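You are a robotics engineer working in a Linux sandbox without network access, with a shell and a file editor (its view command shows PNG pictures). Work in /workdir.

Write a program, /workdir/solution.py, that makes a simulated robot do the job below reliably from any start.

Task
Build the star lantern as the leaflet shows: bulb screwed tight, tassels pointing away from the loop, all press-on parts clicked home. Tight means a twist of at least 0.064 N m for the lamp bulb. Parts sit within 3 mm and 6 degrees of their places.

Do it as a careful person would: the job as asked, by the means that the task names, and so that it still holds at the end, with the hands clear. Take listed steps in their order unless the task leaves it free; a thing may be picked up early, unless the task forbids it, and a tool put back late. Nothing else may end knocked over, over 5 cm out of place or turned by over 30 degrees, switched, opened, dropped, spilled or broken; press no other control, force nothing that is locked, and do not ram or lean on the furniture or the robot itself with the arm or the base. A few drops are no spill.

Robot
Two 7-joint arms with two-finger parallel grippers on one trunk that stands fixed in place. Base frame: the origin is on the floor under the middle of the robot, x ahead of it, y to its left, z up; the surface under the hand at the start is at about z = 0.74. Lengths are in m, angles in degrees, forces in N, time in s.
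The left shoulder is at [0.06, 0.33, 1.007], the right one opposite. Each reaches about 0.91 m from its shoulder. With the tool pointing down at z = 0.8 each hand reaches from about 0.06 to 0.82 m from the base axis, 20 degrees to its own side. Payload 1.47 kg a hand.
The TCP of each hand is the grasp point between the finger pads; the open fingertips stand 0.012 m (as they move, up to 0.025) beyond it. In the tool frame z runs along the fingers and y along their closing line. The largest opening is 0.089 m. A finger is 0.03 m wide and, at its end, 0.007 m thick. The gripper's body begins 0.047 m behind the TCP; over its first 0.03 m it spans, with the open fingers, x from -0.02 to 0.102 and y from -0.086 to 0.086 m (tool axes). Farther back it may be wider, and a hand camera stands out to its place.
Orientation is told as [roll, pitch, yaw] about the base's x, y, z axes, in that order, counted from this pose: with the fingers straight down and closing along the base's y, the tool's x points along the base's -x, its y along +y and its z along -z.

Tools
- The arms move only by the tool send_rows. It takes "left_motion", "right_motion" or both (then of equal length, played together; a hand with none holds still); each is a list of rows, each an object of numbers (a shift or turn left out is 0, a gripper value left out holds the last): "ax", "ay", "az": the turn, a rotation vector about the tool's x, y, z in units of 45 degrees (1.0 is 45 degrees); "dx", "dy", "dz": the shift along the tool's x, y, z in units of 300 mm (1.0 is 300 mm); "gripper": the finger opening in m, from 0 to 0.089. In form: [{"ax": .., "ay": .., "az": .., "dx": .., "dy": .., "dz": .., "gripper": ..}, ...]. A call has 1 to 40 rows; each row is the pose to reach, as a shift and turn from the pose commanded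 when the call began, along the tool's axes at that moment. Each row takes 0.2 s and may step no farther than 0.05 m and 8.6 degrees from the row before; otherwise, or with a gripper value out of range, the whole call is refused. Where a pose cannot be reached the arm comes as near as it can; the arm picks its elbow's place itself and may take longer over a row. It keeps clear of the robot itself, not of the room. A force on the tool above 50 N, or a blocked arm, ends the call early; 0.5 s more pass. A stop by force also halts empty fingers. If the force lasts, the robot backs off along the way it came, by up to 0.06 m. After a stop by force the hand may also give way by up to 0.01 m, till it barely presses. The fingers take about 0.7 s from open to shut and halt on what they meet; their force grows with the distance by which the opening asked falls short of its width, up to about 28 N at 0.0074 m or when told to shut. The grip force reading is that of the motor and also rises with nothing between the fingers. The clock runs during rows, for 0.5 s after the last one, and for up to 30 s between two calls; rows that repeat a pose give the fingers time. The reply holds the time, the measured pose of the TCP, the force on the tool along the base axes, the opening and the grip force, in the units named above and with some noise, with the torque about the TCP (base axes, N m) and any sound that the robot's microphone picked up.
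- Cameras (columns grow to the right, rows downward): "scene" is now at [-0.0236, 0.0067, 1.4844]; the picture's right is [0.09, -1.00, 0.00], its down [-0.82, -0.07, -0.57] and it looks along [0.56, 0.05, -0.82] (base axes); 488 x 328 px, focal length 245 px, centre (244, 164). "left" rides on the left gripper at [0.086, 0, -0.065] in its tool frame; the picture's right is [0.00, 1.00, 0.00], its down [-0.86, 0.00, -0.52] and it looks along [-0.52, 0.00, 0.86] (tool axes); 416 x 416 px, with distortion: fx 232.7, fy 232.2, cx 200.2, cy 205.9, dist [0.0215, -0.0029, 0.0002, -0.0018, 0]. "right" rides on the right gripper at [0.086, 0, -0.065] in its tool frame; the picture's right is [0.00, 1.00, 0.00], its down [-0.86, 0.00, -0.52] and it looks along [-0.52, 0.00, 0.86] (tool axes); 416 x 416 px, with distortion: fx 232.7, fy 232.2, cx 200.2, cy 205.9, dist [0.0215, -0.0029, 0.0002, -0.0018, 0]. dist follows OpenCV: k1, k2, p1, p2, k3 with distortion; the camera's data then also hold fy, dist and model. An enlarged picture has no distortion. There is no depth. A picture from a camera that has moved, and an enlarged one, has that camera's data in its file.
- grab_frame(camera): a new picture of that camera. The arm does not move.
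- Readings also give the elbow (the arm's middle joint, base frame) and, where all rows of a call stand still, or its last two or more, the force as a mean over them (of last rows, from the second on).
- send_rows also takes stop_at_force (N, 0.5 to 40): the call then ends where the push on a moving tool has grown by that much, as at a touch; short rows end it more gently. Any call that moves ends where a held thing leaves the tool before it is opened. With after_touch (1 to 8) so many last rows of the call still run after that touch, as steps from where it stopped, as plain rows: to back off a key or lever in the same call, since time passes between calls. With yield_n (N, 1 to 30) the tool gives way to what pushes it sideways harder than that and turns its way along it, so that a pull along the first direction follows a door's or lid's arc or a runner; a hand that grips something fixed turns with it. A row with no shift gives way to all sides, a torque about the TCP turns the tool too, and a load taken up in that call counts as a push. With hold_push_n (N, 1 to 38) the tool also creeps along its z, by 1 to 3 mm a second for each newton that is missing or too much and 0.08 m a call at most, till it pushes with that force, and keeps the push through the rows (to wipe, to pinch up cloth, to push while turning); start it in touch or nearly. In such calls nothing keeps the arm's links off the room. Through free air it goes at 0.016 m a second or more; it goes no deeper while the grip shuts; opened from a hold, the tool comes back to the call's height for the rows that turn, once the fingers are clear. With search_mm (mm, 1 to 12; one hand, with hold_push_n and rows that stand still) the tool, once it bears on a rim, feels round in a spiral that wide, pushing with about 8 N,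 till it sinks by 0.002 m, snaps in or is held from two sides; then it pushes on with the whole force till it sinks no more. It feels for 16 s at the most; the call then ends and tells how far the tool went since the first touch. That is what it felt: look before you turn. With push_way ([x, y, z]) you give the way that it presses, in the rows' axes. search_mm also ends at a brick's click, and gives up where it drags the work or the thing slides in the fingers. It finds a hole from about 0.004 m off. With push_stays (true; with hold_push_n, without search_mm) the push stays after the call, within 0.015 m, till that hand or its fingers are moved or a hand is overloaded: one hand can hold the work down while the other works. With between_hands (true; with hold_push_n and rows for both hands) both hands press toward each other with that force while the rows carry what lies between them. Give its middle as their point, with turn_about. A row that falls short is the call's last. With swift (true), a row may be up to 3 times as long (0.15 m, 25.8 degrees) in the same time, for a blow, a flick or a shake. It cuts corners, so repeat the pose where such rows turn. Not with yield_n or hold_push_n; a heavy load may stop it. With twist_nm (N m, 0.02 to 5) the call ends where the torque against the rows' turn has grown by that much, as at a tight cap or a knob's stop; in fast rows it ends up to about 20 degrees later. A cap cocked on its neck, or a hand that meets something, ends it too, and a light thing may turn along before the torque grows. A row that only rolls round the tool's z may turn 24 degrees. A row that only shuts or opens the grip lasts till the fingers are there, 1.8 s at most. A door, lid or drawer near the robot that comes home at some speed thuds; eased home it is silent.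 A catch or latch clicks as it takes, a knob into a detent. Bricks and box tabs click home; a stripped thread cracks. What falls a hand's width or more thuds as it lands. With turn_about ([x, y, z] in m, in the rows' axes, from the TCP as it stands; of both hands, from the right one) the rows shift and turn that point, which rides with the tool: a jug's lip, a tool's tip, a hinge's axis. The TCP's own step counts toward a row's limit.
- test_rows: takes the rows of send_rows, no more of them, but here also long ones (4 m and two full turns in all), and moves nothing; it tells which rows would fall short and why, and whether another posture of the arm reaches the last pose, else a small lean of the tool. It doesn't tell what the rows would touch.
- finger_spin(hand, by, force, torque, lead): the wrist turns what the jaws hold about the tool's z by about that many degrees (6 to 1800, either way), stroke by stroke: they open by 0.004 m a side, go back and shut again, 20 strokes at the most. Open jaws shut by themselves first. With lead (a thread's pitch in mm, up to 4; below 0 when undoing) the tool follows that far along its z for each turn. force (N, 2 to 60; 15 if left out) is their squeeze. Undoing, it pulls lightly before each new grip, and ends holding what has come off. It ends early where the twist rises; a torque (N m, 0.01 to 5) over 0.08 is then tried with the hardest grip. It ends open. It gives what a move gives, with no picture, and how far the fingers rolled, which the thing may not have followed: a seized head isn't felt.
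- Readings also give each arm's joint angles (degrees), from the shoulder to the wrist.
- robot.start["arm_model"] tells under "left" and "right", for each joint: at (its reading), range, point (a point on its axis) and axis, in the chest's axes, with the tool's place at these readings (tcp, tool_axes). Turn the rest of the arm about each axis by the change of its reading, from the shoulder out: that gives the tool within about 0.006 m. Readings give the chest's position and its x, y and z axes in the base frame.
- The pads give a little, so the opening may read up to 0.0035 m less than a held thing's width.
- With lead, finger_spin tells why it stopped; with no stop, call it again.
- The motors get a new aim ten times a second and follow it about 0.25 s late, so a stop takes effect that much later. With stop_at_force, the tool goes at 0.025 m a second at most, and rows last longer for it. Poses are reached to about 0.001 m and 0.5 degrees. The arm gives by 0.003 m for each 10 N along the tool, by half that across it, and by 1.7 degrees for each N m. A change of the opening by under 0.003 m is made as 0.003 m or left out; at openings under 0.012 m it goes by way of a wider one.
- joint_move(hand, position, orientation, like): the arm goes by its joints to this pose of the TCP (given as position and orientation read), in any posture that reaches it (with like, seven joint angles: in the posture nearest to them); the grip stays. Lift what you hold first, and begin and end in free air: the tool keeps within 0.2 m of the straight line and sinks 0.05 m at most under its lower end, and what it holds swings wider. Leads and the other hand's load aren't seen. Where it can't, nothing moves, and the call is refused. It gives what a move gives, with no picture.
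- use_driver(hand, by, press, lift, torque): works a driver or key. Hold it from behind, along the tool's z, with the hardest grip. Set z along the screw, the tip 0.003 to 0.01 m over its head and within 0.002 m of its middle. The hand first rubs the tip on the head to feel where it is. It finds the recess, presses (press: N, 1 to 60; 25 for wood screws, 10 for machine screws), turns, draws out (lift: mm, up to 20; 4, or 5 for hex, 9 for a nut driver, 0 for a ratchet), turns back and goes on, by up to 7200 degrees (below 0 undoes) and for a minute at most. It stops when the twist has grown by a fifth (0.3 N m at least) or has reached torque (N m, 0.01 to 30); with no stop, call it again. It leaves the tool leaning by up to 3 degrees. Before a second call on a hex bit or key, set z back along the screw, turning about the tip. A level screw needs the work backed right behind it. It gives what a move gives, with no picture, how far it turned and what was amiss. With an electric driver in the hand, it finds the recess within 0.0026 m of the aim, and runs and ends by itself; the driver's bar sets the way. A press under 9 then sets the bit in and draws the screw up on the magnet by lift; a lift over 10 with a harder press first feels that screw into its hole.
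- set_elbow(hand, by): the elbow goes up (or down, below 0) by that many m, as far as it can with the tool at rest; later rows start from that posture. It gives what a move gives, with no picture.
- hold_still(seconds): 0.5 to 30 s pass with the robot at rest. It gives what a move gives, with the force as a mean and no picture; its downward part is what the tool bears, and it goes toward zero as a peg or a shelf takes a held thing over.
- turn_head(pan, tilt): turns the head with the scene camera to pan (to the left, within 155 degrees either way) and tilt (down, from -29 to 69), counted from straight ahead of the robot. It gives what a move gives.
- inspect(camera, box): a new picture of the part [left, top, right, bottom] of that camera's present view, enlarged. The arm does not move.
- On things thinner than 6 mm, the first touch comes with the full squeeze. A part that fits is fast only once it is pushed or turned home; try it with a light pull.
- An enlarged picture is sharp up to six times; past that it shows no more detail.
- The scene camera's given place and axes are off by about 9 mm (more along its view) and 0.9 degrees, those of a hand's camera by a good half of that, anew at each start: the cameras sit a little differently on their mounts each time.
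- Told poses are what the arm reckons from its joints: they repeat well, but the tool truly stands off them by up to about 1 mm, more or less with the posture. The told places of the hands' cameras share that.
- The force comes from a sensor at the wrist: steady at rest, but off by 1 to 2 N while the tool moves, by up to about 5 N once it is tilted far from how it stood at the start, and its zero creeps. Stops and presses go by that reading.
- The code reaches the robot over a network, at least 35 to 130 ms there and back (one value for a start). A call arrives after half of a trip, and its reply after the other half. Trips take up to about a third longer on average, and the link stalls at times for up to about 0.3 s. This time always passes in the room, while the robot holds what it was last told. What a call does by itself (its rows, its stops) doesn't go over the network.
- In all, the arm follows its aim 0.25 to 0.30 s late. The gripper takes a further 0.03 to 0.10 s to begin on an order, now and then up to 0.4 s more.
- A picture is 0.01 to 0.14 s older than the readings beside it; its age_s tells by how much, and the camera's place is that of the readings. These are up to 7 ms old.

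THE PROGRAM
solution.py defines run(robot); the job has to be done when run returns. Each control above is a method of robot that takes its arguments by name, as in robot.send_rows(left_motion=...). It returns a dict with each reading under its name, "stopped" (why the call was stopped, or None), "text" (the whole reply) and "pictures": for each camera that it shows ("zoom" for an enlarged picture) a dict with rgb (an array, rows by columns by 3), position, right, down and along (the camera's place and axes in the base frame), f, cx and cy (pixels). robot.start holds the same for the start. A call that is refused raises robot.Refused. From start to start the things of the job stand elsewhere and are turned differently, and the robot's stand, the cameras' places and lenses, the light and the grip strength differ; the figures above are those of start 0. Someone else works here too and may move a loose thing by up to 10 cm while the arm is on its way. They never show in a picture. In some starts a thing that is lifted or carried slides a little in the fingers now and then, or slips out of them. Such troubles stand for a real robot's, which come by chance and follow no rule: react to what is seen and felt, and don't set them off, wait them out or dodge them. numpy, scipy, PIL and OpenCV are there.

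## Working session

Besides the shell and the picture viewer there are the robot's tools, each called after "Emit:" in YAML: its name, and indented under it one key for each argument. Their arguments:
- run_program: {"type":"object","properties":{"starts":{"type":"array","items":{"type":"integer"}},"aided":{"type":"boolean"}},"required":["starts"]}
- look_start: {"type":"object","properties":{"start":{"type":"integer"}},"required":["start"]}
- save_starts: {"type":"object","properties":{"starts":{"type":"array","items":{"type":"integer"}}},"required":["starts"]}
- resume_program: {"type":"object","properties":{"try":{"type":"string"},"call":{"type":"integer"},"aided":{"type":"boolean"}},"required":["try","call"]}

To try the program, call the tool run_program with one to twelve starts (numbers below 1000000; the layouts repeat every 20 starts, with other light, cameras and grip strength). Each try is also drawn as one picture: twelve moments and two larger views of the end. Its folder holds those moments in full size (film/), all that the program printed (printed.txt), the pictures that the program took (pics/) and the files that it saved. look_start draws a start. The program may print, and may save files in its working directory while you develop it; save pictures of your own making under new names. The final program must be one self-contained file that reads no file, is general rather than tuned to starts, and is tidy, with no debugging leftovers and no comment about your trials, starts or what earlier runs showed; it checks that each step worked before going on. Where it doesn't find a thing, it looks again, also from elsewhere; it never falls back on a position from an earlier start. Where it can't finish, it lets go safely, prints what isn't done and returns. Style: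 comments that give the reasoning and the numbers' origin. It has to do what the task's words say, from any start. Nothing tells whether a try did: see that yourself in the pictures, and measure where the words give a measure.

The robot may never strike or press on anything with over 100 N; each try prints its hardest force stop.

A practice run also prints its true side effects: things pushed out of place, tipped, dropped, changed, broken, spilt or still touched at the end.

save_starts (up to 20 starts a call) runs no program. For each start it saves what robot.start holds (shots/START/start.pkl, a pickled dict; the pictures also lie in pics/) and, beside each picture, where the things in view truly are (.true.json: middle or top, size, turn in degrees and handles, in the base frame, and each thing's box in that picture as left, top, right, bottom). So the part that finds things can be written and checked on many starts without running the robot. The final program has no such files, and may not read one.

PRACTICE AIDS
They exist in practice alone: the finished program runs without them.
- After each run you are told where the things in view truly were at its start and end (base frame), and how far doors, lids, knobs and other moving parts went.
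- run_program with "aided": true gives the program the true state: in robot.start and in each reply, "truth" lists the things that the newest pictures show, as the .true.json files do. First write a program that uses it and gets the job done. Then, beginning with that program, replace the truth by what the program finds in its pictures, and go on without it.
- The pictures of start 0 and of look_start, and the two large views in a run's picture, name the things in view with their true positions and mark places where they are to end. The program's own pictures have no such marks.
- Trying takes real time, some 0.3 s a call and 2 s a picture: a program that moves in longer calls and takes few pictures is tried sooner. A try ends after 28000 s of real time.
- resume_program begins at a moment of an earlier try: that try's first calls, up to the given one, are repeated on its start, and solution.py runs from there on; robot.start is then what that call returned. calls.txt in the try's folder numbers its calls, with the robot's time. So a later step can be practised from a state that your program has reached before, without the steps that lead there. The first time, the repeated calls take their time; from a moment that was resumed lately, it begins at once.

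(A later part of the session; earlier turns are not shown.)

```bash
cd /workdir; cat dev/p5_world.py; cat dev/hook.py dev/build.py dev/e2.py dev/show.py dev/off.py
```

```text
# ---------------------------------------------------------------------------------------------
# What is where

@dataclass(eq=False)
class Thing:
    part: Part
    pose: np.ndarray

    @property
    def cloud(self):
        return apply(self.pose, self.part.shape.cloud)

    @property
    def middle(self):
        return apply(self.pose, self.part.shape.middle)


def locate(views, part, guesses, reach=4 * MM):
    """The best fit of a loose part from the guesses: its pose and score."""
    if part is not SLAT:
        return max((fit(views, part.shape, T, (3, 3, 1.5, 1.5, 1.5, 6), reach=reach) for T in guesses),
                   key=lambda result: result[1])
    # A slat may lie aslant or on its edge, half on a rail; one view cannot always tell that.
    middle = pose(SLAT.shape.middle)
    fits = []
    for T, roll in itertools.product(guesses, (0, 45, 90, -45)):
        T = T @ middle @ turn(X, roll - np.degrees(np.arctan2(T[2, 1], T[2, 2])))
        fits.append(fit(views, SLAT.shape, T @ inv(middle), (5, 5, 8, 6 if roll % 90 else 0.1, 4, 2), T[:3, :3], reach))
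    T, score = max(fits, key=lambda result: result[1] + 0.06 * (result[0][2, 2] > 0.99))
    return (T if T[2, 2] > 0 else T @ middle @ turn(X, 180) @ inv(middle)), score


class Table:
    """The lantern, the loose parts and whatever else stands in the way."""

    def __init__(self, arms):
        self.height, self.lantern, self.leaflet = TABLE, None, None
        self.fitted, self.loose, self.clutter = [], [], np.empty((0, 3))
        # Each arm stands on a column of about 0.07 m radius under its shoulder.
        self.walls = np.array([arm.shoulder + polar(0.075, a, z) for arm in arms
                               for a in range(0, 360, 10) for z in np.arange(-0.27, 0.08, 0.015)])

    def assembly(self):
        return [(FITTINGS, self.lantern)] + [(step.part.shape, self.lantern @ step.seat) for step in self.fitted]

    def obstacles(self, without=None):
        clouds = [self.walls, self.clutter] + [thing.cloud for thing in self.loose if thing is not without]
        if self.lantern is not None:
            clouds += [apply(T, shape.cloud) for shape, T in self.assembly() + [(RIM, self.lantern)]]
        return np.vstack(clouds)

    def clearance(self, T, gap, points, held=None):
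        """The room round a hand at T. What lies below the fingertips is left to the caller."""
        hand = fingers(round(gap / MM))
        local = apply(inv(T), points)
        beside = (points[:, 2] > apply(T, hand.corners)[:, 2].min()) & (norm(local, axis=1) < 0.14)
        room = min(hand.distance(local[beside]),
                   BULK.distance(local[norm(local + 0.15 * Z, axis=1) < 0.25]) - 5 * MM,
                   apply(T, BULK.corners)[:, 2].min() - self.height - FACE - 5 * MM)
        if held:
            part, G = held
            room = min(room, part.shape.distance(apply(inv(G), local[norm(local, axis=1) < 0.25])))
        return room

    # ----- the lantern

    def track_lantern(self, view, guess=None, play=(2, 2, 1, 0.2, 0.2, 1)):
        """The lantern's pose in a view that shows it within a few millimetres of the guess, or None."""
        guess = self.lantern if guess is None else guess
        others = view.blockers
        view.blockers = others + [(shape, guess @ inv(self.lantern) @ T) for shape, T in self.assembly()]
        T, found = fit([view], PRINT, guess, play, reach=2 * max(play[:2]) * MM)
        view.blockers = others
        return T if found > 0.55 else None

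    def find_lantern(self, view, play):
        """The lantern's pose wherever the view shows it, or None."""
        T = search_lantern(view, (0.15, -0.45), (0.9, 0.45), self.height + FACE)
        if T is None:
            return None
        if self.lantern is None:
            self.lantern = T
        T = self.track_lantern(view, T, play)
        if T is None:
            return None
        # The print repeats every 72 degrees; the posts, collars, pegs and slats don't.
        models = [(FITTINGS, np.eye(4))] + [(SLAT.shape, step.seat) for step in self.fitted if step.part is SLAT]
        return max((T @ turn(Z, 72 * k) for k in range(5)),
                   key=lambda U: sum(fit([view], shape, U @ seat, [0.01] * 6, reach=0)[1] for shape, seat in models))

    def balance(self, view):
        """Takes the camera's colour cast from the white halves of the printed star's points."""
        spots = apply(self.lantern, PRINT.whites)
        colours = view.sample(view.project(spots[view.sees(spots)])[None])[0]
        view.camera.white = view.camera.white * np.median(colours, axis=0)

    def on_lantern(self, points, margin=0.0):
        return norm((points - self.lantern[:3, 3])[..., :2], axis=-1) < DISC + margin

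    # ----- the rest

    def find_leaflet(self, view):
        """Marks the leaflet as a wall that rises from the first white behind the lantern."""
        centre = self.lantern[:3, 3]
        grid = level_grid(centre + [DISC + 0.025, -0.4, 0], centre + [0.42, 0.4, 0], self.height, 4 * MM)
        white = cv2.morphologyEx((view.chart(('white',), grid) > 0).astype(np.uint8), cv2.MORPH_CLOSE, np.ones((9, 9)))
        count, labels, stats, _ = cv2.connectedComponentsWithStats(white)
        if count > 1:
            sheet = labels == stats[1:, 4].argmax() + 1
            columns = np.flatnonzero(sheet.any(0))
            foot = grid[sheet.argmax(0)[columns], columns]
        else:
            foot = grid[0]
        wall = np.array([spot + [0.1 * z, 0, z] for spot in foot[::3] for z in np.arange(0, 0.3, 0.012)])
        self.walls = np.vstack([self.walls, wall])
        self.leaflet = np.vstack([foot + [x, y, 0] for x in (-0.008, 0.3) for y in (-0.008, 0.008)])

    def unexplained(self, view, grid):
        """Where a grid shows neither the lantern, the leaflet nor a part that is known already."""
        free = ~self.on_lantern(grid) & ~covered(view, [self.leaflet], grid)
        for shape, T in self.assembly() + [(thing.part.shape, thing.pose) for thing in self.loose]:
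            free &= ~covered(view, shape.placed(T), grid)
        return free

    def find_clutter(self, view, low, high):
        """The slats' rails and the bulb's cup are brown and about 14 mm high."""
        grid = level_grid(low, high, self.height + 10 * MM, 2 * MM)
        brown = (view.chart(('brown',), grid) > 0) & self.unexplained(view, grid) & ~self.on_lantern(grid, 0.025)
        brown = cv2.morphologyEx(brown.astype(np.uint8), cv2.MORPH_OPEN, np.ones((3, 3)))
        self.clutter = np.vstack([self.clutter, grid[::2, ::2][brown[::2, ::2] > 0] + 2 * MM * Z])

    def missing(self, part):
        """How many parts of a kind are still needed, but not known to lie anywhere."""
        return (sum(step.part is part for step in STEPS if step not in self.fitted)
                - sum(thing.part is part for thing in self.loose))

    def gather(self, *areas):
        """Searches for the missing parts. Each area is a view, and two corners of a rectangle."""
        for part in PARTS:
            if self.missing(part) <= 0:
                continue
            floor = self.height + (RAILS if part is SLAT else MAT / 2)
            fits = [locate([view], part, guesses) for view, low, high in areas
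                    for guesses in search_part(view, part, low, high, floor, functools.partial(self.unexplained, view))]
            for T, score in sorted(fits, key=lambda result: -result[1]):
                thing = Thing(part, T)
                twice = any(other.part is part and part.shape.distance(apply(inv(other.pose), thing.middle[None])) < 6 * MM
                            for other in self.loose)
                if score > 0.5 and self.missing(part) > 0 and not twice:
                    self.loose.append(thing)

    def identify(self, view, thing):
        """Searches for a known part anew: from afar, one end of it may have been taken for the other."""
        part, reach = thing.part, norm(np.ptp(thing.cloud, axis=0)) / 2 + 5 * MM
        self.loose.remove(thing)
        found = search_part(view, part, thing.middle - reach, thing.middle + reach, thing.cloud[:, 2].min(),
                            functools.partial(self.unexplained, view))
        self.loose.append(thing)
        guesses = [T for guesses in found for T in guesses if norm(apply(T, part.shape.middle) - thing.middle) < 0.025]
        T = locate([view], part, [thing.pose] + guesses)[0]
        thing.pose = part.nearest(T, thing.pose) if T[:3, 2] @ thing.pose[:3, 2] > 0.9 else T

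    def review(self, view, low, high):
        """Checks that the parts in a rectangle still lie as they did, and searches for those that don't."""
        for thing in list(self.loose):
            cloud = thing.cloud
            inside = ((cloud[:, :2] > low[:2]) & (cloud[:, :2] < high[:2])).all(1)
            if np.mean(inside & view.sees(cloud)) > 0.6:
                thing.pose, score = locate([view], thing.part, [thing.pose], 6 * MM)
                if score < 0.55:
                    self.loose.remove(thing)
        self.gather((view, low, high))
# ======================= dev harness =======================
import pickle, time, os, traceback
from PIL import Image
np.set_printoptions(precision=2, suppress=True, linewidth=200)
class Spy:
    def __init__(s, r, n=0): s._r=r; s.n=n; s.start=r.start; s.Refused=r.Refused; s.truth={}; s.clock=0; s.last=None
    def __getattr__(s, name):
        f=getattr(s._r,name)
        def g(**kw):
            s.n+=1; rep=f(**kw); s.last=rep; s.clock=rep.get('clock',s.clock)
            if 'truth' in rep and name in('inspect','grab_frame'): s.truth=rep['truth']
            if name=='inspect':
                p=rep['pictures']['zoom']; s.pic=(s.n,kw['camera'],p)
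            extra=[l for l in rep['text'].split('\n') if l.startswith('heard')]
            if name in('send_rows','finger_spin','joint_move'):
                h=kw.get('hand') or ('left' if 'left_motion' in kw else 'right')
                open('calls.log','a').write(f"{s.n} {s.clock:.1f} {name} {h} {np.array(rep[h+'_position'])*1000} {rep[h+'_orientation']} F{rep[h+'_wrist_force']} T{rep[h+'_torque']} gap {rep[h+'_finger_gap']} {kw.get('stop_at_force','')} {(rep['stopped'] or '')[:70]} {extra or ''} {rep.get('fingers rolled','')}\n")
            if extra: log('   ',*extra)
            return rep
        return g
def log(*a): open('log.txt','a').write(f'[{SPY.n} {SPY.clock:.0f}s] '+' '.join(map(str,a))+'\n')
def six(T): return np.r_[T[:3,3]/MM, Rotation.from_matrix(T[:3,:3]).as_euler('xyz',degrees=True)].round(2)
def draw(view, items, sc=2):
    im = cv2.resize(view.raw, None, fx=sc, fy=sc, interpolation=cv2.INTER_CUBIC)
    for shape, T in items:
        P, _ = shape.outline(apply(inv(T), view.eye)); P=apply(T,P)
        for u, v in view.project(P[view.sees(P)]):
            cv2.circle(im, (int(((u + .5) * sc - .5) * 16), int(((v + .5) * sc - .5) * 16)), 12, (0, 255, 255), -1, cv2.LINE_AA, 4)
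    return im
SHARED={'FITTINGS':FITTINGS,'RIM':RIM,'BODY':BODY,'PRINT':PRINT,**{p.name:p for p in PARTS},**{p.name+'.shape':p.shape for p in PARTS},**{'step '+s.name:s for s in STEPS}}
CLASSES={c.__name__:c for c in (Job,Arm,Chain,Camera,View,Table,Thing,Shape,Plan)}
class Pk(pickle.Pickler):
    def persistent_id(s,o):
        if isinstance(o,Spy): return 'robot'
        if isinstance(o,type) and CLASSES.get(o.__name__) is o: return 'class '+o.__name__
        if isinstance(o,(Shape,Part,Step,Print)):
            for k,v in SHARED.items():
                if v is o: return k
    def reducer_override(s,o):
        if type(o).__name__ in CLASSES and not isinstance(o,type): return object.__new__,(type(o),),o.__dict__
        return NotImplemented
class Unpk(pickle.Unpickler):
    def persistent_load(s,k): return globals().get('SPY') if k=='robot' else CLASSES[k[6:]] if k.startswith('class ') else SHARED[k]
def save(o,name):
    with open(name,'wb') as f: Pk(f).dump(o)
def restore(name): return Unpk(open(name,'rb')).load()
def wrap(cls,name,after=None,before=None):
    f=getattr(cls,name)
    def g(self,*a,**k):
        c=before(self,*a,**k) if before else None
        r=f(self,*a,**k)
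        if after: after(self,r,c,*a,**k)
        return r
    setattr(cls,name,g)
def instrument():
    global fit
    of=fit; LAST=[]
    def fit(views,model,T,*a,**k):
        r=of(views,model,T,*a,**k); LAST.append((views,model,T,r)); return r
    def shot(tag,view,items):
        save((view,items),f'v{SPY.n:03d}_{tag}.pkl')
    def plan_done(j,p,c,step):
        log('plan',step.name,p.arm.name,f'cost {p.cost:.1f} at',six(p.thing.pose),'grip',six(p.grip@DOWN),f'tilt {tilt(p.thing.pose@p.grip):.0f} cpu {time.time()-c:.1f}')
    wrap(Job,'best_plan',plan_done,lambda j,s:time.time())
    def held(j,r,c,arm):
        v,m,T0,(T,sc)=LAST[-1]; log(f'held {sc:.2f} change',six(inv(c)@arm.held[1]),'gap',arm.gap); shot('held',v[0],[(m,T)])
    wrap(Job,'measure_held',held,lambda j,arm:arm.held[1])
    def lant(j,r,c,arm,view):
        sc=[x[3][1] for x in LAST if x[1] is PRINT][-1]; log(f'lantern {sc:.2f} change',six(inv(c)@j.table.lantern)); LAST.clear()
    wrap(Job,'see_lantern',lant,lambda j,arm,view:j.table.lantern)
    def chk(j,r,c,arm,step):
        v,m,T0,(T,sc)=LAST[-1]; log(f'check {step.name} {sc:.2f}',six(inv(T0)@T)); shot('check',v[0],[(m,T)])
    wrap(Job,'check',chk)
    def low(arm,r,c,T,force=4): log('  lower',r,'short by',(arm.pose-T)[:3,3]/MM,'F',arm.force)
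    wrap(Arm,'lower',low)
    def bear(arm,r,c,limit,idle): log('  bear',limit,'went',(arm.pose-c)[:3,3]/MM,'F',arm.force)
    wrap(Arm,'bear_down',bear,lambda arm,*a:arm.pose)
    wrap(Table,'gather',lambda t,r,c,*a:(log('gathered',[(x.part.name,(x.middle*1000).round().tolist()) for x in t.loose if x not in c],'missing',[p.name for p in PARTS if t.missing(p)>0]) if any(x not in c for x in t.loose) else None),lambda t,*a:list(t.loose))
    oi=Trouble.__init__
    def ti(self,*a):
        log('TROUBLE',*a,traceback.extract_stack()[-2].name,*(f'{x[3][1]:.2f}' for x in LAST[-3:])); oi(self,*a)
        if LAST: shot('trouble',LAST[-1][0][-1],[(LAST[-1][1],LAST[-1][3][0])])
    Trouble.__init__=ti
    def start(j,step):
        log('=====',step.name,f'real {time.time()-T0:.0f}'); save(j,f'job{SPY.n:03d}.pkl')
    wrap(Job,'fit_part',None,start)
    wrap(Job,'prepare',lambda j,r,c:log('prepared',six(j.table.lantern),[six(a.camera.mount) for a in j.arms]))
_run=run
RESUME=None
def run(robot):
    global SPY,T0
    T0=time.time(); SPY=Spy(robot); instrument()
    try:
        if RESUME:
            SPY.n=int(RESUME.split('job')[-1][:-4]); job=restore(RESUME)
            Job.__new__=lambda cls,*a:job; Job.__init__=lambda *a:None; Job.prepare=lambda self:None
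        _run(SPY)
    except Exception: log(traceback.format_exc()[-400:]); print('EXC')
    log('end',f'real {time.time()-T0:.0f}')
import sys,glob
src=''.join(open(f).read() for f in sorted(glob.glob('/workdir/dev/p[0-9]_*.py')))
for h in sys.argv[1:]:
    if h.endswith('.pkl'): src+=f'\nRESUME="/workdir/{h}"\n'
    else: src+='\n\n'+open(f'/workdir/dev/{h}.py').read()
open('/workdir/solution.py','w').write(src)
compile(src,'solution.py','exec')
def _run(robot):
    job=Job(robot); t=job.table; arm=job.right
    things=[(t.lantern@s.seat,s.part) for s in STEPS if s.name in('rosette 3','rosette 4')]+[(x.pose,x.part) for x in t.loose if x.part is STAR]
    for T,part in things:
        c=T[:3,3]+0.008*Z
        try:
            out=heading(c-t.lantern[:3,3])
            job.visit(arm,[job.facing(arm,c+[0,0,-0.0],0.2,out+a,l) for a in (180,150,210,120,240,90,270) for l in (-35,-42)])
        except Trouble: continue
        v=arm.look(); 
        L=t.track_lantern(v); log(None if L is None else six(inv(t.lantern)@L), six(v.place))
        v=arm.look(grown(apply(T,part.shape.cloud),0.01)); save((v,[(part.shape,T if L is None or part is STAR else L@inv(t.lantern)@T)]),f'v{SPY.n}_side.pkl')
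# python dev/show.py cols width files... : overlays of saved views
exec(open('/workdir/dev/off.py').read())
ims=[]
for f in sys.argv[3:]:
    v,items=restore(f); ims.append(label(draw(v,items,2),f.split('/')[-1]))
sheet(ims,int(sys.argv[1]),w=int(sys.argv[2]))
import glob,pickle,time,sys
exec(''.join(open(f).read() for f in sorted(glob.glob('/workdir/dev/p[0-9]_*.py')))); exec(open('/workdir/dev/hook.py').read())
class Cam: pass
def load(f):
    d=pickle.load(open(f,'rb')); c=Cam(); c.name=d['cam']; c.mount=d['mount']; c.white=d['white']; v=View(d['pic'],c)
    if d.get('tool') is not None: v.blockers=[(fingers(round(d['gap']/MM)),d['tool']),(BODY,d['tool'])]
    return v,d
def sheet(ims,cols,name='pics/m.png',w=None):
    if w: ims=[cv2.resize(i,(w,int(i.shape[0]*w/i.shape[1])),interpolation=cv2.INTER_AREA) for i in ims]
    h=max(i.shape[0] for i in ims); w=max(i.shape[1] for i in ims); M=np.zeros((h*((len(ims)+cols-1)//cols),w*cols,3),np.uint8)
    for k,i in enumerate(ims): M[k//cols*h:k//cols*h+i.shape[0],k%cols*w:k%cols*w+i.shape[1]]=i
    Image.fromarray(M).save(name)
def label(im,t): im=im.copy(); cv2.putText(im,t,(4,16),0,0.5,(0,0,0),3); cv2.putText(im,t,(4,16),0,0.5,(255,255,255),1); return im
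NAMES={'star slat':SLAT,'rosette':ROSETTE,'tassel':TASSEL,'centre star':STAR,'lamp shade':SHADE,'lamp bulb':BULB,'spacer bead':BEAD}
PAL={'red':(255,0,0),'orange':(255,140,0),'yellow':(255,255,0),'green':(0,200,0),'blue':(0,80,255),'magenta':(255,0,255),'white':(255,255,255),'brown':(110,60,20)}
```

```bash
cd /workdir; cat dev/p6_job.py
```

```text
# ---------------------------------------------------------------------------------------------
# The job

OPENING, RELEASE = 12 * MM, 8 * MM  # by how much the fingers open wider than a part, to take it and to let go


@dataclass
class Plan:
    cost: float
    arm: Arm = None
    thing: Thing = None
    grip: np.ndarray = None     # the tool's pose in the part's axes
    lookout: np.ndarray = None  # from where the hand first looks at it
    joints: np.ndarray = None


def grown(points, margin):
    return np.vstack([points + margin * side * axis for axis in (X, Y, Z) for side in (1, -1)])


def deepened(part, hold, lying):
    """Moves the pads over the hold as far as they go without touching the table or the lantern."""
    floors = (lying, apply(lying, part.shape.corners)[:, 2].min() + min(part.bare, 2 * MM)), (np.eye(4), part.bare)
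    reach = part.width / 2 / MM + 8

    def depth(x):
        tips = block((x - 16, x + 16), (-reach, reach), (0,))
        return min(12 * MM, *((apply(T @ hold, tips)[:, 2].min() - floor) / -(T @ hold)[2, 2] for T, floor in floors))

    x = max((0, -5, 5, -10, 10), key=lambda x: depth(x) - 0.2 * abs(x) * MM)
    return hold @ pose([x * MM, 0, depth(x) - fingertip(part.width)])


class Job:
    def __init__(self, robot):
        self.robot = robot
        self.arms = self.left, self.right = Arm(robot, 'left'), Arm(robot, 'right')
        self.table = Table(self.arms)
        self.scene = Camera(robot, 'scene')
        self.parked = set()

    # ----- getting about

    def way_is_clear(self, arm, start, end, points):
        """Whether the hand, and what it holds, passes everything as the joints turn evenly."""
        count = int(np.abs(end - start).max() / 4) + 3
        path = [arm.chain.forward(joints)[0] for joints in np.linspace(start, end, count)]
        places = np.array([T[:3, 3] for T in path])
        if norm(places - np.linspace(places[0], places[-1], count), axis=1).max() > 0.18:
            return False  # joint_move would take another way than this one

        def room(T):
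            lowest = apply(T, fingers(round(arm.gap / MM)).corners)[:, 2].min()
            if arm.held:
                lowest = min(lowest, apply(T @ arm.held[1], arm.held[0].shape.corners)[:, 2].min())
            return min(self.table.clearance(T, arm.gap, points, arm.held), lowest - self.table.height - 0.04,
                       fingers(round(arm.gap / MM)).distance(apply(inv(T), points)))

        needed = min(0.02, room(path[0]) - 2 * MM, room(path[-1]) - 2 * MM)
        return all(room(T) > needed for T in path[1:-1])

    def travel(self, arm, T, joints):
        """Takes the hand to T in that posture: straight if it can, else higher up or nearer the robot."""
        self.parked.discard(arm)
        points = self.table.obstacles()
        for up, back in ((0, 0), (0.04, 0), (0.1, 0), (0.1, 0.1), (0.2, 0.15), (0.2, 0.25)):
            legs = []
            for U, near in ((arm.aim, arm.joints), (T, joints)):
                out = (U[:3, 3] - arm.shoulder) * [1, 1, 0]
                U = pose(up * Z - out / norm(out) * np.clip(norm(out) - 0.35, 0, back)) @ U
                legs.append((U, arm.chain.inverse(U, near)))
            legs = [leg for leg in legs if up and arm.chain.strain(leg[1]) < np.inf] + [(T, joints)]
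            for pieces in (1, 2, 3):
                way, start = [], arm.joints
                for U, end in legs:
                    share = pieces if np.abs(end - start).max() > 45 else 1
                    way += [(arm.chain.forward(q)[0], q) for q in np.linspace(start, end, share + 1)[1:-1]] + [(U, end)]
                    start = end
                postures = [arm.joints] + [q for _, q in way]
                if all(self.way_is_clear(arm, a, b, points) for a, b in itertools.pairwise(postures)):
                    for U, q in way:
                        arm.swing(U, q)
                    return
        raise Trouble(f'no clear way for the {arm.name} arm')

    def choose(self, arm, options, start=None):
        """The cheapest of (cost, poses) options, with the posture's strain and the way there added."""
        start = arm.joints if start is None else start
        best = np.inf, None, None
        for cost, poses in sorted(options, key=lambda option: option[0]):
            if cost >= best[0]:
                break
            strain, joints = arm.chain.posture(*poses)
            if joints is not None and cost + strain + np.abs(joints - start).max() / 200 < best[0]:
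                best = cost + strain + np.abs(joints - start).max() / 200, poses, joints
        return best

    def visit(self, arm, poses):
        """Takes the hand to the easiest of the poses."""
        points = self.table.obstacles()
        _, chosen, joints = self.choose(arm, [(0, [T]) for T in poses if self.table.clearance(T, arm.gap, points) > 0.02])
        if chosen is None:
            raise Trouble(f'out of the {arm.name} arm\'s reach')
        self.travel(arm, chosen[0], joints)

    def park(self, arm):
        """Beside its own shoulder a hand is out of the other's way and out of the head's view."""
        if arm not in self.parked:
            spot = [0.15, 1.85 * arm.shoulder[1], self.table.height + 0.26]
            self.visit(arm, [pose(spot) @ turn(Z, a) @ DOWN for a in range(0, 360, 45)])
            self.parked.add(arm)

    def use(self, arm):
        self.park(self.left if arm is self.right else self.right)

    def facing(self, arm, target, distance, yaw, tilt=0):
        """The tool's pose in which its camera looks at the target from that distance."""
        T = turn(Z, yaw) @ turn(Y, tilt) @ DOWN
        return pose(target - apply(T @ arm.lens, distance * Z)) @ T

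    # ----- learning the scene

    def scene_view(self, low, high):
        corners = block((low[0], high[0]), (low[1], high[1]), (self.table.height,)) / MM
        return self.scene.zoom(corners, self.scene.whole.place)

    def calibrate(self, arm):
        """Finds how the hand's camera sits on its mount: from all sides it must show the same lantern."""
        self.use(arm)
        table, sightings = self.table, []
        centre = table.lantern[:3, 3]
        outward = heading(centre - arm.shoulder)
        for yaw, lean in ((60, 0), (120, 30), (180, 0), (240, 30), (300, 0), (90, -15), (270, -15)):
            try:
                self.visit(arm, [self.facing(arm, centre, 0.26, outward + yaw, lean)])
            except Trouble:
                continue
            view = arm.look()
            T = table.find_lantern(view, (4, 4, 8, 1, 1, 2))
            if T is not None:
                sightings.append((view, T))
            if len(sightings) == 5:
                break
        if len(sightings) < 3:
            raise Trouble('the lantern was not seen from enough sides')
        # Each view tells the lantern's turn by itself; the one that most of them agree on holds.
        view, first = min(sightings, key=lambda a: sum(apart(a[1], b[1])[1] for b in sightings))
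        marks = PRINT.star[::2]
        seen = [apply(inv(view.place) @ min((T @ turn(Z, 72 * k) for k in range(5)), key=lambda U: apart(U, first)[1]), marks)
                for view, T in sightings]

        def lantern(x):
            return pose(x[6:9]) @ turn(Z, x[9])

        def misses(x):
            rows = [apply(view.told @ nudge(x[:6]), points) - apply(lantern(x), marks)
                    for (view, _), points in zip(sightings, seen)]
            return np.r_[np.ravel(rows), [x[8] - table.height - FACE] * 4] / MM

        x = np.r_[np.zeros(6), first[:3, 3], heading(first[:, 0])]
        for loss in ('soft_l1', 'cauchy'):  # the second pass disregards a view that went wrong
            x = least_squares(misses, x, loss=loss, x_scale='jac').x
        arm.camera.mount, table.lantern = nudge(x[:6]), lantern(x)
        table.balance(view)

    def prepare(self):
        table = self.table
        for arm in self.arms:
            self.park(arm)
        self.robot.turn_head(pan=0, tilt=55)
        self.scene.look()
        first = self.scene_view((0.25, -0.35), (0.85, 0.35))
        seen = table.lantern = table.find_lantern(first, (5, 5, 10, 1, 1, 2))
        if seen is None:
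            raise Trouble('the lantern was not found')
        view = self.scene_view(seen[:3, 3] - [0.2, 0.3, 0], seen[:3, 3] + [0.42, 0.3, 0])
        table.balance(view)
        table.find_leaflet(view)
        for arm in self.arms:
            self.calibrate(arm)
        # The head's camera is set right by the lantern as the hands have measured it.
        seen = min((seen @ turn(Z, 72 * k) for k in range(5)), key=lambda U: apart(U, table.lantern)[1])
        self.scene.mount = inv(first.told) @ table.lantern @ inv(seen) @ first.told
        for area in self.survey():
            table.find_clutter(*area)

    def survey(self):
        """Searches the table with the head's camera."""
        for arm in self.arms:
            self.park(arm)
        areas = [(self.scene_view(low, high), low, high) for low, high in
                 (((0.2, 0.05), (0.88, 0.7)), ((0.2, -0.33), (0.88, 0.33)), ((0.2, -0.7), (0.88, -0.05)))]
        self.table.gather(*areas)
        return areas

    def find(self, part, near=None):
        """Makes sure that a part of this kind is known: it may have been moved, or be hidden from the head."""
        table = self.table
        spots = [np.array([x, y, table.height]) for x in (0.3, 0.52, 0.74) for y in (-0.55, -0.3, 0, 0.3, 0.55)]
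        start = np.array([0.25, 0.55 if part is SLAT else -0.55, table.height]) if near is None else near
        spots.sort(key=lambda spot: norm(spot - start))
        for spot in [near] * (near is not None) + [None] + spots:
            if any(thing.part is part for thing in table.loose):
                return
            if spot is None:
                self.survey()
                continue
            arm = self.left if spot[1] > 0.05 else self.right
            try:
                self.use(arm)
                self.visit(arm, [self.facing(arm, spot, 0.28, yaw, lean) for yaw in range(0, 360, 45) for lean in (10, 30)])
            except Trouble:
                continue
            table.review(arm.look(), spot - 0.2, spot + 0.2)
        if not any(thing.part is part for thing in table.loose):
            raise Trouble(f'no {part.name} was found')

    def see_lantern(self, arm, view):
        """The lantern slides at a light push, so it is measured anew each time."""
        table = self.table
        T = table.track_lantern(view)
        if T is None:
            T = table.find_lantern(view, (3, 3, 1, 0.2, 0.2, 2))
        if T is None:
            raise Trouble('the lantern is not where it was')
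        table.lantern = T

    # ----- planning a grip

    def room_cost(self, T, gap, points):
        room = self.table.clearance(T, gap, points)
        return 4 * max(0, 1 - room / (10 * MM)) ** 2 if room > 0 else np.inf

    def hover(self, T, step):
        """The pose above T at which the part is carried: its underside 22 mm higher than the shade's peg."""
        return raised(T, 85 * MM - step.seat[2, 3])

    def seatings(self, step, grip, points):
        """The options for putting a part in its place with that grip."""
        options = []
        for spin in step.part.turns():
            T = self.table.lantern @ step.seat @ spin @ grip
            options.append((self.room_cost(T, step.part.width + RELEASE, points), [self.hover(T, step), T]))
        return options

    def plan(self, arm, thing, step):
        """The best way for this arm to take the thing so that it can go straight to its place."""
        part, points = thing.part, self.table.obstacles(without=thing)
        options = []
        for rank, hold in enumerate(part.holds):
            for spin, lean in itertools.product(part.spins, range(-72, 73, 8)):
                grip = pose(np.array(hold) * MM) @ turn(Z, spin) @ turn(Y, lean) @ DOWN
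                for variant in part.turns():
                    T = thing.pose @ variant @ grip
                    if tilt(T) < 46 and abs(T[2, 1]) < 0.55:
                        options.append((0.3 * rank + (tilt(T) / 25) ** 2 + (lean / 40) ** 2, variant, grip))
        best, placings = Plan(np.inf), {}
        for cost, variant, hold in sorted(options, key=lambda option: option[0]):
            if cost >= best.cost:
                break
            grip = deepened(part, hold, thing.pose @ variant)
            T = thing.pose @ variant @ grip
            cost += self.room_cost(T, part.width + OPENING, points)
            if cost >= best.cost:
                continue
            aside = T[:3, 1] * np.sign(T[:3, 1] @ (arm.shoulder - T[:3, 3]))
            lookout = pose(0.11 * Z + 0.05 * aside) @ T
            cost, _, joints = self.choose(arm, [(cost + self.room_cost(lookout, 0.089, points), [lookout, T])])
            if cost >= best.cost:
                continue
            if id(hold) not in placings:
                placings[id(hold)] = self.choose(arm, self.seatings(step, grip, points), joints)[0]
            if cost + placings[id(hold)] < best.cost:
                best = Plan(cost + placings[id(hold)], arm, thing, variant @ grip, lookout, joints)
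        return best

    def best_plan(self, step):
        best = Plan(np.inf)
        things = [thing for thing in self.table.loose if thing.part is step.part]
        # Level ones go first, and of those the nearest, which clears the way to the others.
        things.sort(key=lambda thing: norm(thing.middle - self.table.lantern[:3, 3]) - thing.pose[2, 2])
        for thing in things:
            for arm in sorted(self.arms, key=lambda arm: norm(arm.shoulder - thing.middle)):
                best = min(best, self.plan(arm, thing, step), key=lambda plan: plan.cost)
                if best.cost < 7:
                    return best
        if best.thing is None:
            raise Trouble(f'no way to take a {step.part.name}')
        return best

    # ----- taking

    def approach(self, step):
        """Brings a hand over a part for the step. Returns the plan, and the view that bore it out."""
        table, part, near = self.table, step.part, None
        for _ in range(5):
            self.find(part, near)
            plan = self.best_plan(step)
            arm, thing = plan.arm, plan.thing
            self.use(arm)
            arm.set_gap(part.width + OPENING)
            if True:
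                self.travel(arm, plan.lookout, plan.joints)
            before, near = thing.pose, thing.middle
            reach = np.array([0.15, 0.15, 0]) if part is SLAT else np.array([0.1, 0.1, 0])
            view = arm.look(np.array([near + reach * [x, y, 0] for x in (-1, 1) for y in (-1, 1)]))
            table.review(view, near - 1.4 * reach, near + 1.4 * reach)
            if thing in table.loose and part is not SLAT:
                table.identify(view, thing)
            distance, angle = apart(before, thing.pose)
            if thing in table.loose and distance < 0.02 and angle < 15:
                return plan, view
        raise Trouble(f'the {part.name} did not stay put')

    def take(self, step):
        plan, wide = self.approach(step)
        arm, thing, part = plan.arm, plan.thing, step.part
        above = thing.cloud[:, 2].max() + 0.02 - apply(thing.pose @ plan.grip, fingers(round(arm.gap / MM)).corners)[:, 2].min()
        arm.slide(raised(thing.pose @ plan.grip, above))
        close = arm.look(grown(thing.cloud, 8 * MM))
        T, score = locate([wide, close], part, [thing.pose], 2 * MM)
        if score < 0.45 or apart(T, thing.pose)[1] > 15:
            thing.pose = T
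            raise Trouble(f'the {part.name} lies otherwise than it seemed')
        thing.pose = T
        T = thing.pose @ plan.grip
        arm.slide(raised(T, above - 0.015))
        if not arm.lower(T):
            if (arm.pose - T)[2, 3] > 3 * MM:
                raise Trouble(f'the fingers met something beside the {part.name}')
            arm.slide(raised(T, (arm.pose - T)[2, 3] + MM))  # they were on the table
        arm.set_gap(0)
        grip = inv(arm.pose) @ thing.pose
        if abs(arm.gap - part.width + 1.5 * MM) > 3.5 * MM:
            raise Trouble(f'the fingers missed the {part.name}')
        # The pads draw the part to the middle between them.
        grip[1, 3] = inv(plan.grip)[1, 3]
        arm.held = part, grip
        self.table.loose.remove(thing)
        self.taken_from = thing
        arm.slide(raised(arm.aim, 0.07))
        self.check_hold(arm)
        return arm

    def check_hold(self, arm):
        part = arm.held[0]
        if arm.gap < part.width - 5.5 * MM:
            arm.held = None
            raise Trouble(f'the {part.name} slipped out of the fingers')

    # ----- fitting

    def measure_held(self, arm):
        """Where the part sits in the fingers; it may have slid there."""
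        part, grip = arm.held
        self.check_hold(arm)
        T = arm.pose @ grip
        view = arm.look(grown(apply(T, part.shape.cloud), 6 * MM))
        T, _ = fit([view], part.shape, T, (1, 1.5, 0.7, 2, 2, 2), arm.pose[:3, :3], 4 * MM)
        T, score = fit([view], part.shape, T, (0.5, 0.5, 0.3, 1, 1, 1), arm.pose[:3, :3], 1.5 * MM)
        if score < 0.4:
            raise Trouble(f'the {part.name} is not seen in the fingers')
        arm.held = part, inv(arm.pose) @ T
        return view

    def take_aim(self, arm, step):
        """The tool's pose that puts the held part in its place."""
        view = self.measure_held(arm)
        part, grip = arm.held
        if part is not SLAT:
            view = arm.look()
        view.blockers = view.blockers + [(part.shape, arm.pose @ grip)]
        self.see_lantern(arm, view)
        return part.nearest(self.table.lantern @ step.seat, arm.pose @ grip) @ inv(grip)

    def insert(self, arm, step):
        """Lowers the held part over its post, peg or socket. After a miss it tries a little to one side."""
        T = self.take_aim(arm, step)
        across = T[:3, 1] * [1, 1, 0]
        along = np.cross(across, Z)
        for x, y in ((0, 0), (1.2, 0), (-1.2, 0), (0, 1.2), (0, -1.2), (2.4, 0), (-2.4, 0)):
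            U = pose((x * along + y * across) * MM) @ T
            arm.slide(raised(U, step.entry + 4 * MM))
            idle = arm.force
            arm.lower(raised(U, -2 * MM))
            self.check_hold(arm)
            if (arm.pose - U)[2, 3] < step.entry - 2.5 * MM:
                return idle
        arm.slide(self.hover(T, step))
        raise Trouble(f'the {step.name} does not go on')

    def place(self, arm, step):
        """Returns whether the part has clicked home already."""
        part = step.part
        _, poses, joints = self.choose(arm, self.seatings(step, inv(arm.held[1]), self.table.obstacles()))
        if poses is None:
            raise Trouble(f'no way to the place of the {step.name}')
        self.travel(arm, poses[0], joints)
        clicks = arm.clicks
        idle = self.insert(arm, step)
        if part.crown and arm.clicks == clicks:
            arm.bear_down(16, idle)  # more would push it through the fingers
        arm.set_gap(part.width + RELEASE)
        arm.held = None
        self.table.fitted.append(step)
        arm.slide(self.hover(arm.aim, step))
        return arm.clicks > clicks

    def press(self, arm, step):
        """Presses a part home with the fingertips. The task names up to 35 N for that."""
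        height, gap = step.part.crown
        crown, points = apply(self.table.lantern @ step.seat, height * Z), self.table.obstacles()
        points = points[norm((points - crown)[:, :2], axis=1) > 8 * MM]
        points = points[(points[:, 2] > crown[2] + MM) | (norm((points - crown)[:, :2], axis=1) > 26 * MM)]
        options = []
        for yaw, lean in itertools.product(range(0, 360, 30), (0, 10, -10, 20, -20, 30, -30)):
            R = turn(Z, heading(arm.aim[:, 1]) - 90 + yaw) @ turn(Y, lean) @ DOWN
            T = pose(crown - apply(R, [-np.sign(lean) * PAD, 0, fingertip(gap)])) @ R
            options.append((abs(lean) / 8 + self.room_cost(T, gap, points), [raised(T, 0.035), raised(T, -0.015), T]))
        _, poses, joints = self.choose(arm, options)
        if poses is None:
            raise Trouble(f'no way to press the {step.name}')
        arm.set_gap(gap)
        self.travel(arm, poses[0], joints)
        idle, clicks = arm.force, arm.clicks
        arm.slide(raised(poses[2], 0.014))
        arm.lower(raised(poses[2], -3 * MM))
        arm.bear_down(44, idle)
        arm.slide(self.hover(poses[2], step))
        return arm.clicks > clicks

    def screw(self, step):
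        """Takes the standing bulb from above and turns it until the twist rises."""
        table = self.table
        # The pads cover the globe's straight part when the fingertips are 24 mm above the bulb's tip.
        spot = apply(table.lantern @ step.seat, (29 * MM + fingertip(BULB.width)) * Z)
        options = [(0, [pose(spot + 0.05 * Z) @ turn(Z, yaw) @ DOWN, pose(spot) @ turn(Z, yaw) @ DOWN])
                   for yaw in range(0, 360, 30)]
        arm, (_, poses, joints) = min(((arm, self.choose(arm, options)) for arm in self.arms), key=lambda option: option[1][0])
        if poses is None:
            raise Trouble('the socket is out of reach')
        self.use(arm)
        arm.set_gap(BULB.width + 16 * MM)
        self.travel(arm, poses[0], joints)
        self.see_lantern(arm, arm.look())
        T = pose(apply(table.lantern @ step.seat, (29 * MM + fingertip(BULB.width)) * Z), arm.aim[:3, :3])
        arm.slide(raised(T, 0.03))
        if not arm.lower(T):
            raise Trouble('the fingers met the bulb')
        for _ in range(5):
            arm.read(self.robot.finger_spin(hand=arm.name, by=360, force=20, torque=0.075, lead=2.5))
            arm.aim = arm.pose
            if 'twist' in (arm.stopped or ''):
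                break
        else:
            raise Trouble('the bulb does not get tight')
        arm.set_gap(BULB.width + 12 * MM)
        arm.slide(raised(arm.aim, 0.06))
        return arm

    def check(self, arm, step):
        """How high the part sits above its place, or None if it is not seen there."""
        view = arm.look()
        self.see_lantern(arm, view)
        seat = self.table.lantern @ step.seat
        view.blockers += [placed for placed in self.table.assembly() if placed[0] is not FITTINGS][:-1]
        T, score = fit([view], step.part.shape, seat, (0.1, 0.1, 2, 0.5, 0.5, 3))
        return T, score

    def fit_part(self, step):
        arm = self.take(step)
        clicked = self.place(arm, step)
        if step.part is BULB:
            arm = self.screw(step)
        elif step.part.crown and not clicked:
            self.check(arm, step)
            clicked = self.press(arm, step)
        self.check(arm, step)


def run(robot):
    job = Job(robot)
    job.prepare()
    for step in STEPS[len(job.table.fitted):]:
        job.fit_part(step)
    for arm in job.arms:
        job.park(arm)
```

```bash
cd /workdir; ls runs/028_start1; cut -c1-700 runs/028_start1/calls.log | tail -12; cat runs/028_start1/log.txt
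```

```text
calls.log
calls.txt
film
film.png
log.txt
pics
printed.txt
solution.py
v337_side.pkl
v340_trouble.pkl
v341_trouble.pkl
335 541.9 joint_move right [ 540.9 -243.8  851.8] [0.0, -35.2, 77.1] F[-0.1, 0.7, 0.0] T[-0.07, 0.02, 0.01] gap 0.0387    
338 544.3 joint_move right [ 505.9 -149.6  820.5] [-7.3, -9.3, 167.5] F[-0.3, -0.3, -0.2] T[0.04, -0.05, -0.01] gap 0.0387    
339 546.0 joint_move right [499.7 -56.8 817. ] [11.3, -12.1, -107.5] F[0.0, -2.9, -1.0] T[0.07, -0.06, -0.01] gap 0.0387    
340 547.5 joint_move right [481.8  25.1 823.8] [-0.9, -37.7, -34.2] F[-3.1, -2.2, -4.3] T[-0.11, 0.14, 0.19] gap 0.0473  stopped (right hand): the force on the tool passed its limit at 58 N (  
341 549.6 joint_move right [ 527.2 -119.6  793.4] [5.6, -18.2, -117.4] F[-4.8, 3.7, 10.2] T[0.05, 0.26, -0.06] gap 0.0499    
[336 542s] [ 0.02 -0.39  0.02 -0.04 -0.08  0.04] [ 519.95 -347.21  848.5   113.05    0.04  166.85]
[340 548s] TROUBLE the right arm was stopped on its way: stopped (right hand): the force on the tool passed its limit at 58 N (the readings are from after the stop); the commanded pose is now the measured one swing 0.82
[341 550s] TROUBLE the right arm was stopped on its way: None swing 0.82
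[341 550s] end real 22
```

View /workdir/runs/028_start1/film.png

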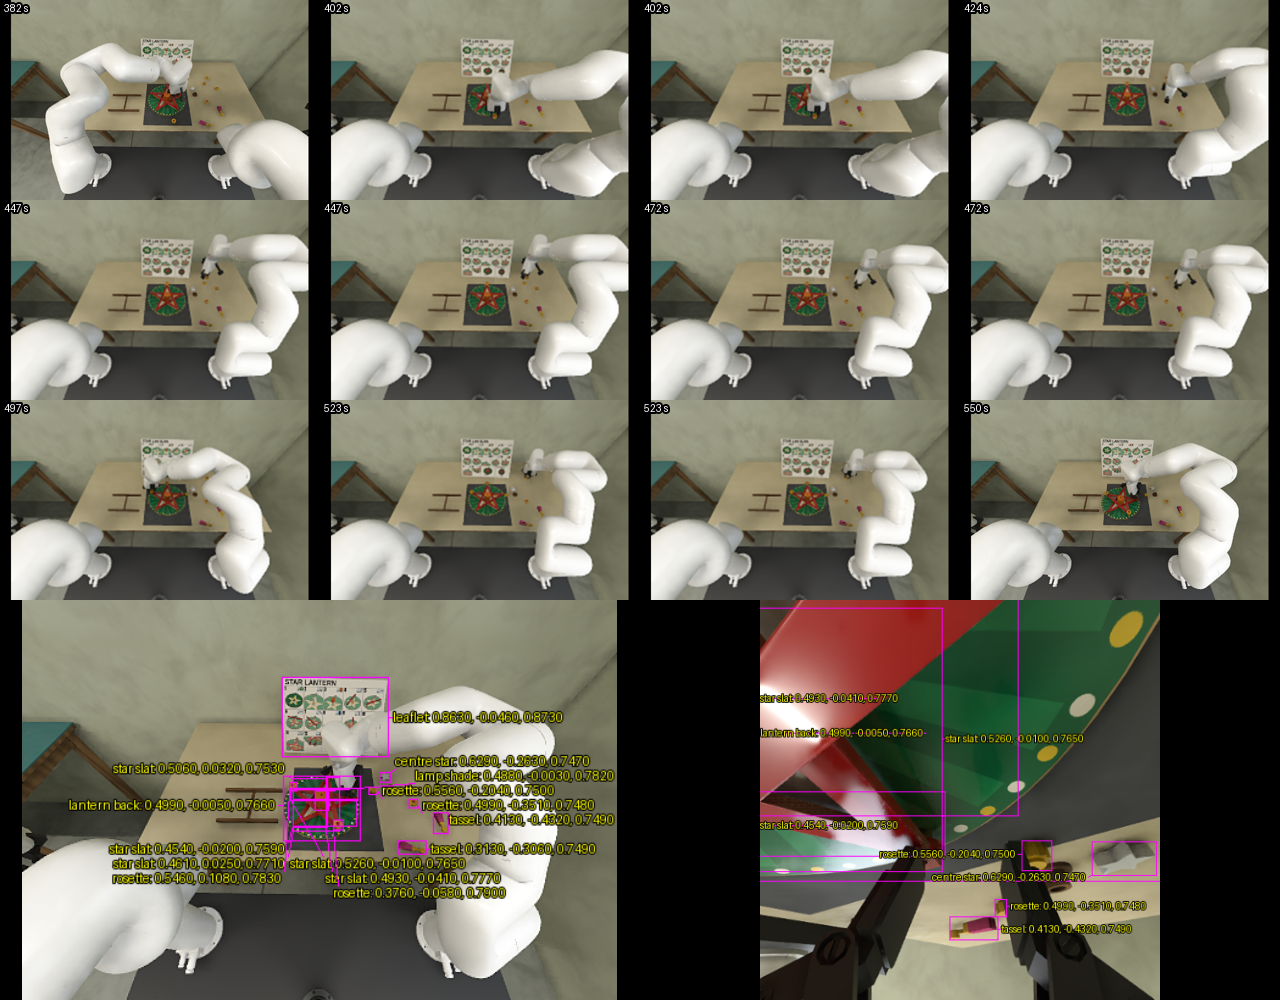

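View /workdir/pics/m.png

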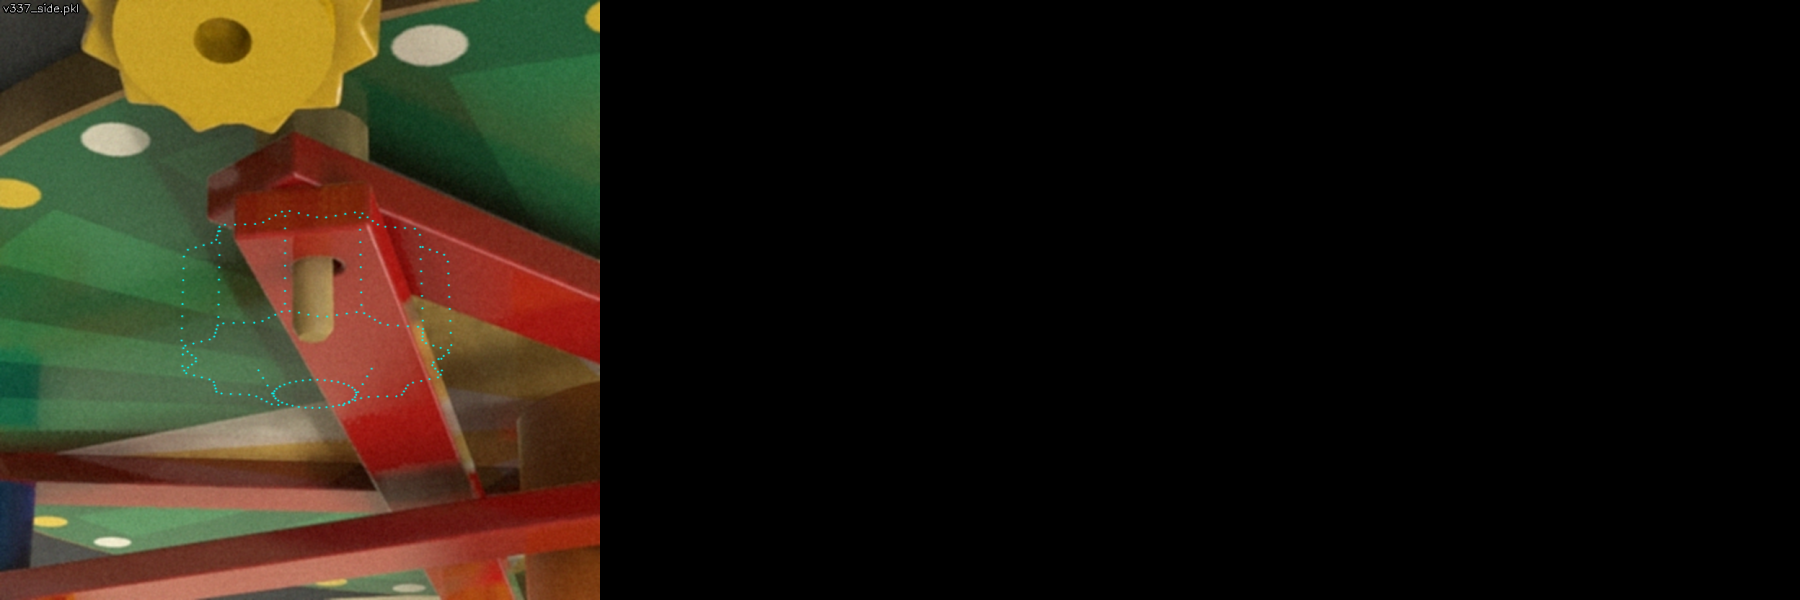

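```bash
cd /workdir; tail -9 runs/028_start1/calls.txt | cut -c1-500; tail -4 runs/027_start1/calls.log | cut -c1-300
```

```text
333 539.3 s send_rows
334 539.4 s inspect
335 541.9 s joint_move
336 542.0 s inspect
337 542.2 s inspect
338 544.3 s joint_move
339 546.0 s joint_move
340 547.5 s joint_move
341 549.6 s joint_move
343 555.5 send_rows right [ 623.  -268.3  834.1] [0.3, -0.4, 46.9] F[-0.4, -0.3, -0.5] T[0.05, -0.07, 0.01] gap 0.0455    
344 557.7 joint_move right [ 624.  -268.5  873.7] [0.2, -0.5, 46.9] F[-0.3, -0.3, -0.3] T[0.04, -0.05, 0.02] gap 0.0455    
345 559.3 joint_move right [526.6 -55.1 900.3] [0.0, -0.3, 107.2] F[-0.6, -0.2, -0.3] T[0.03, -0.09, 0.02] gap 0.0455    
346 560.2 joint_move right [527.  -56.  860.1] [0.3, -0.3, 107.2] F[-0.3, -0.6, -0.5] T[0.08, -0.03, 0.0] gap 0.0455    
```

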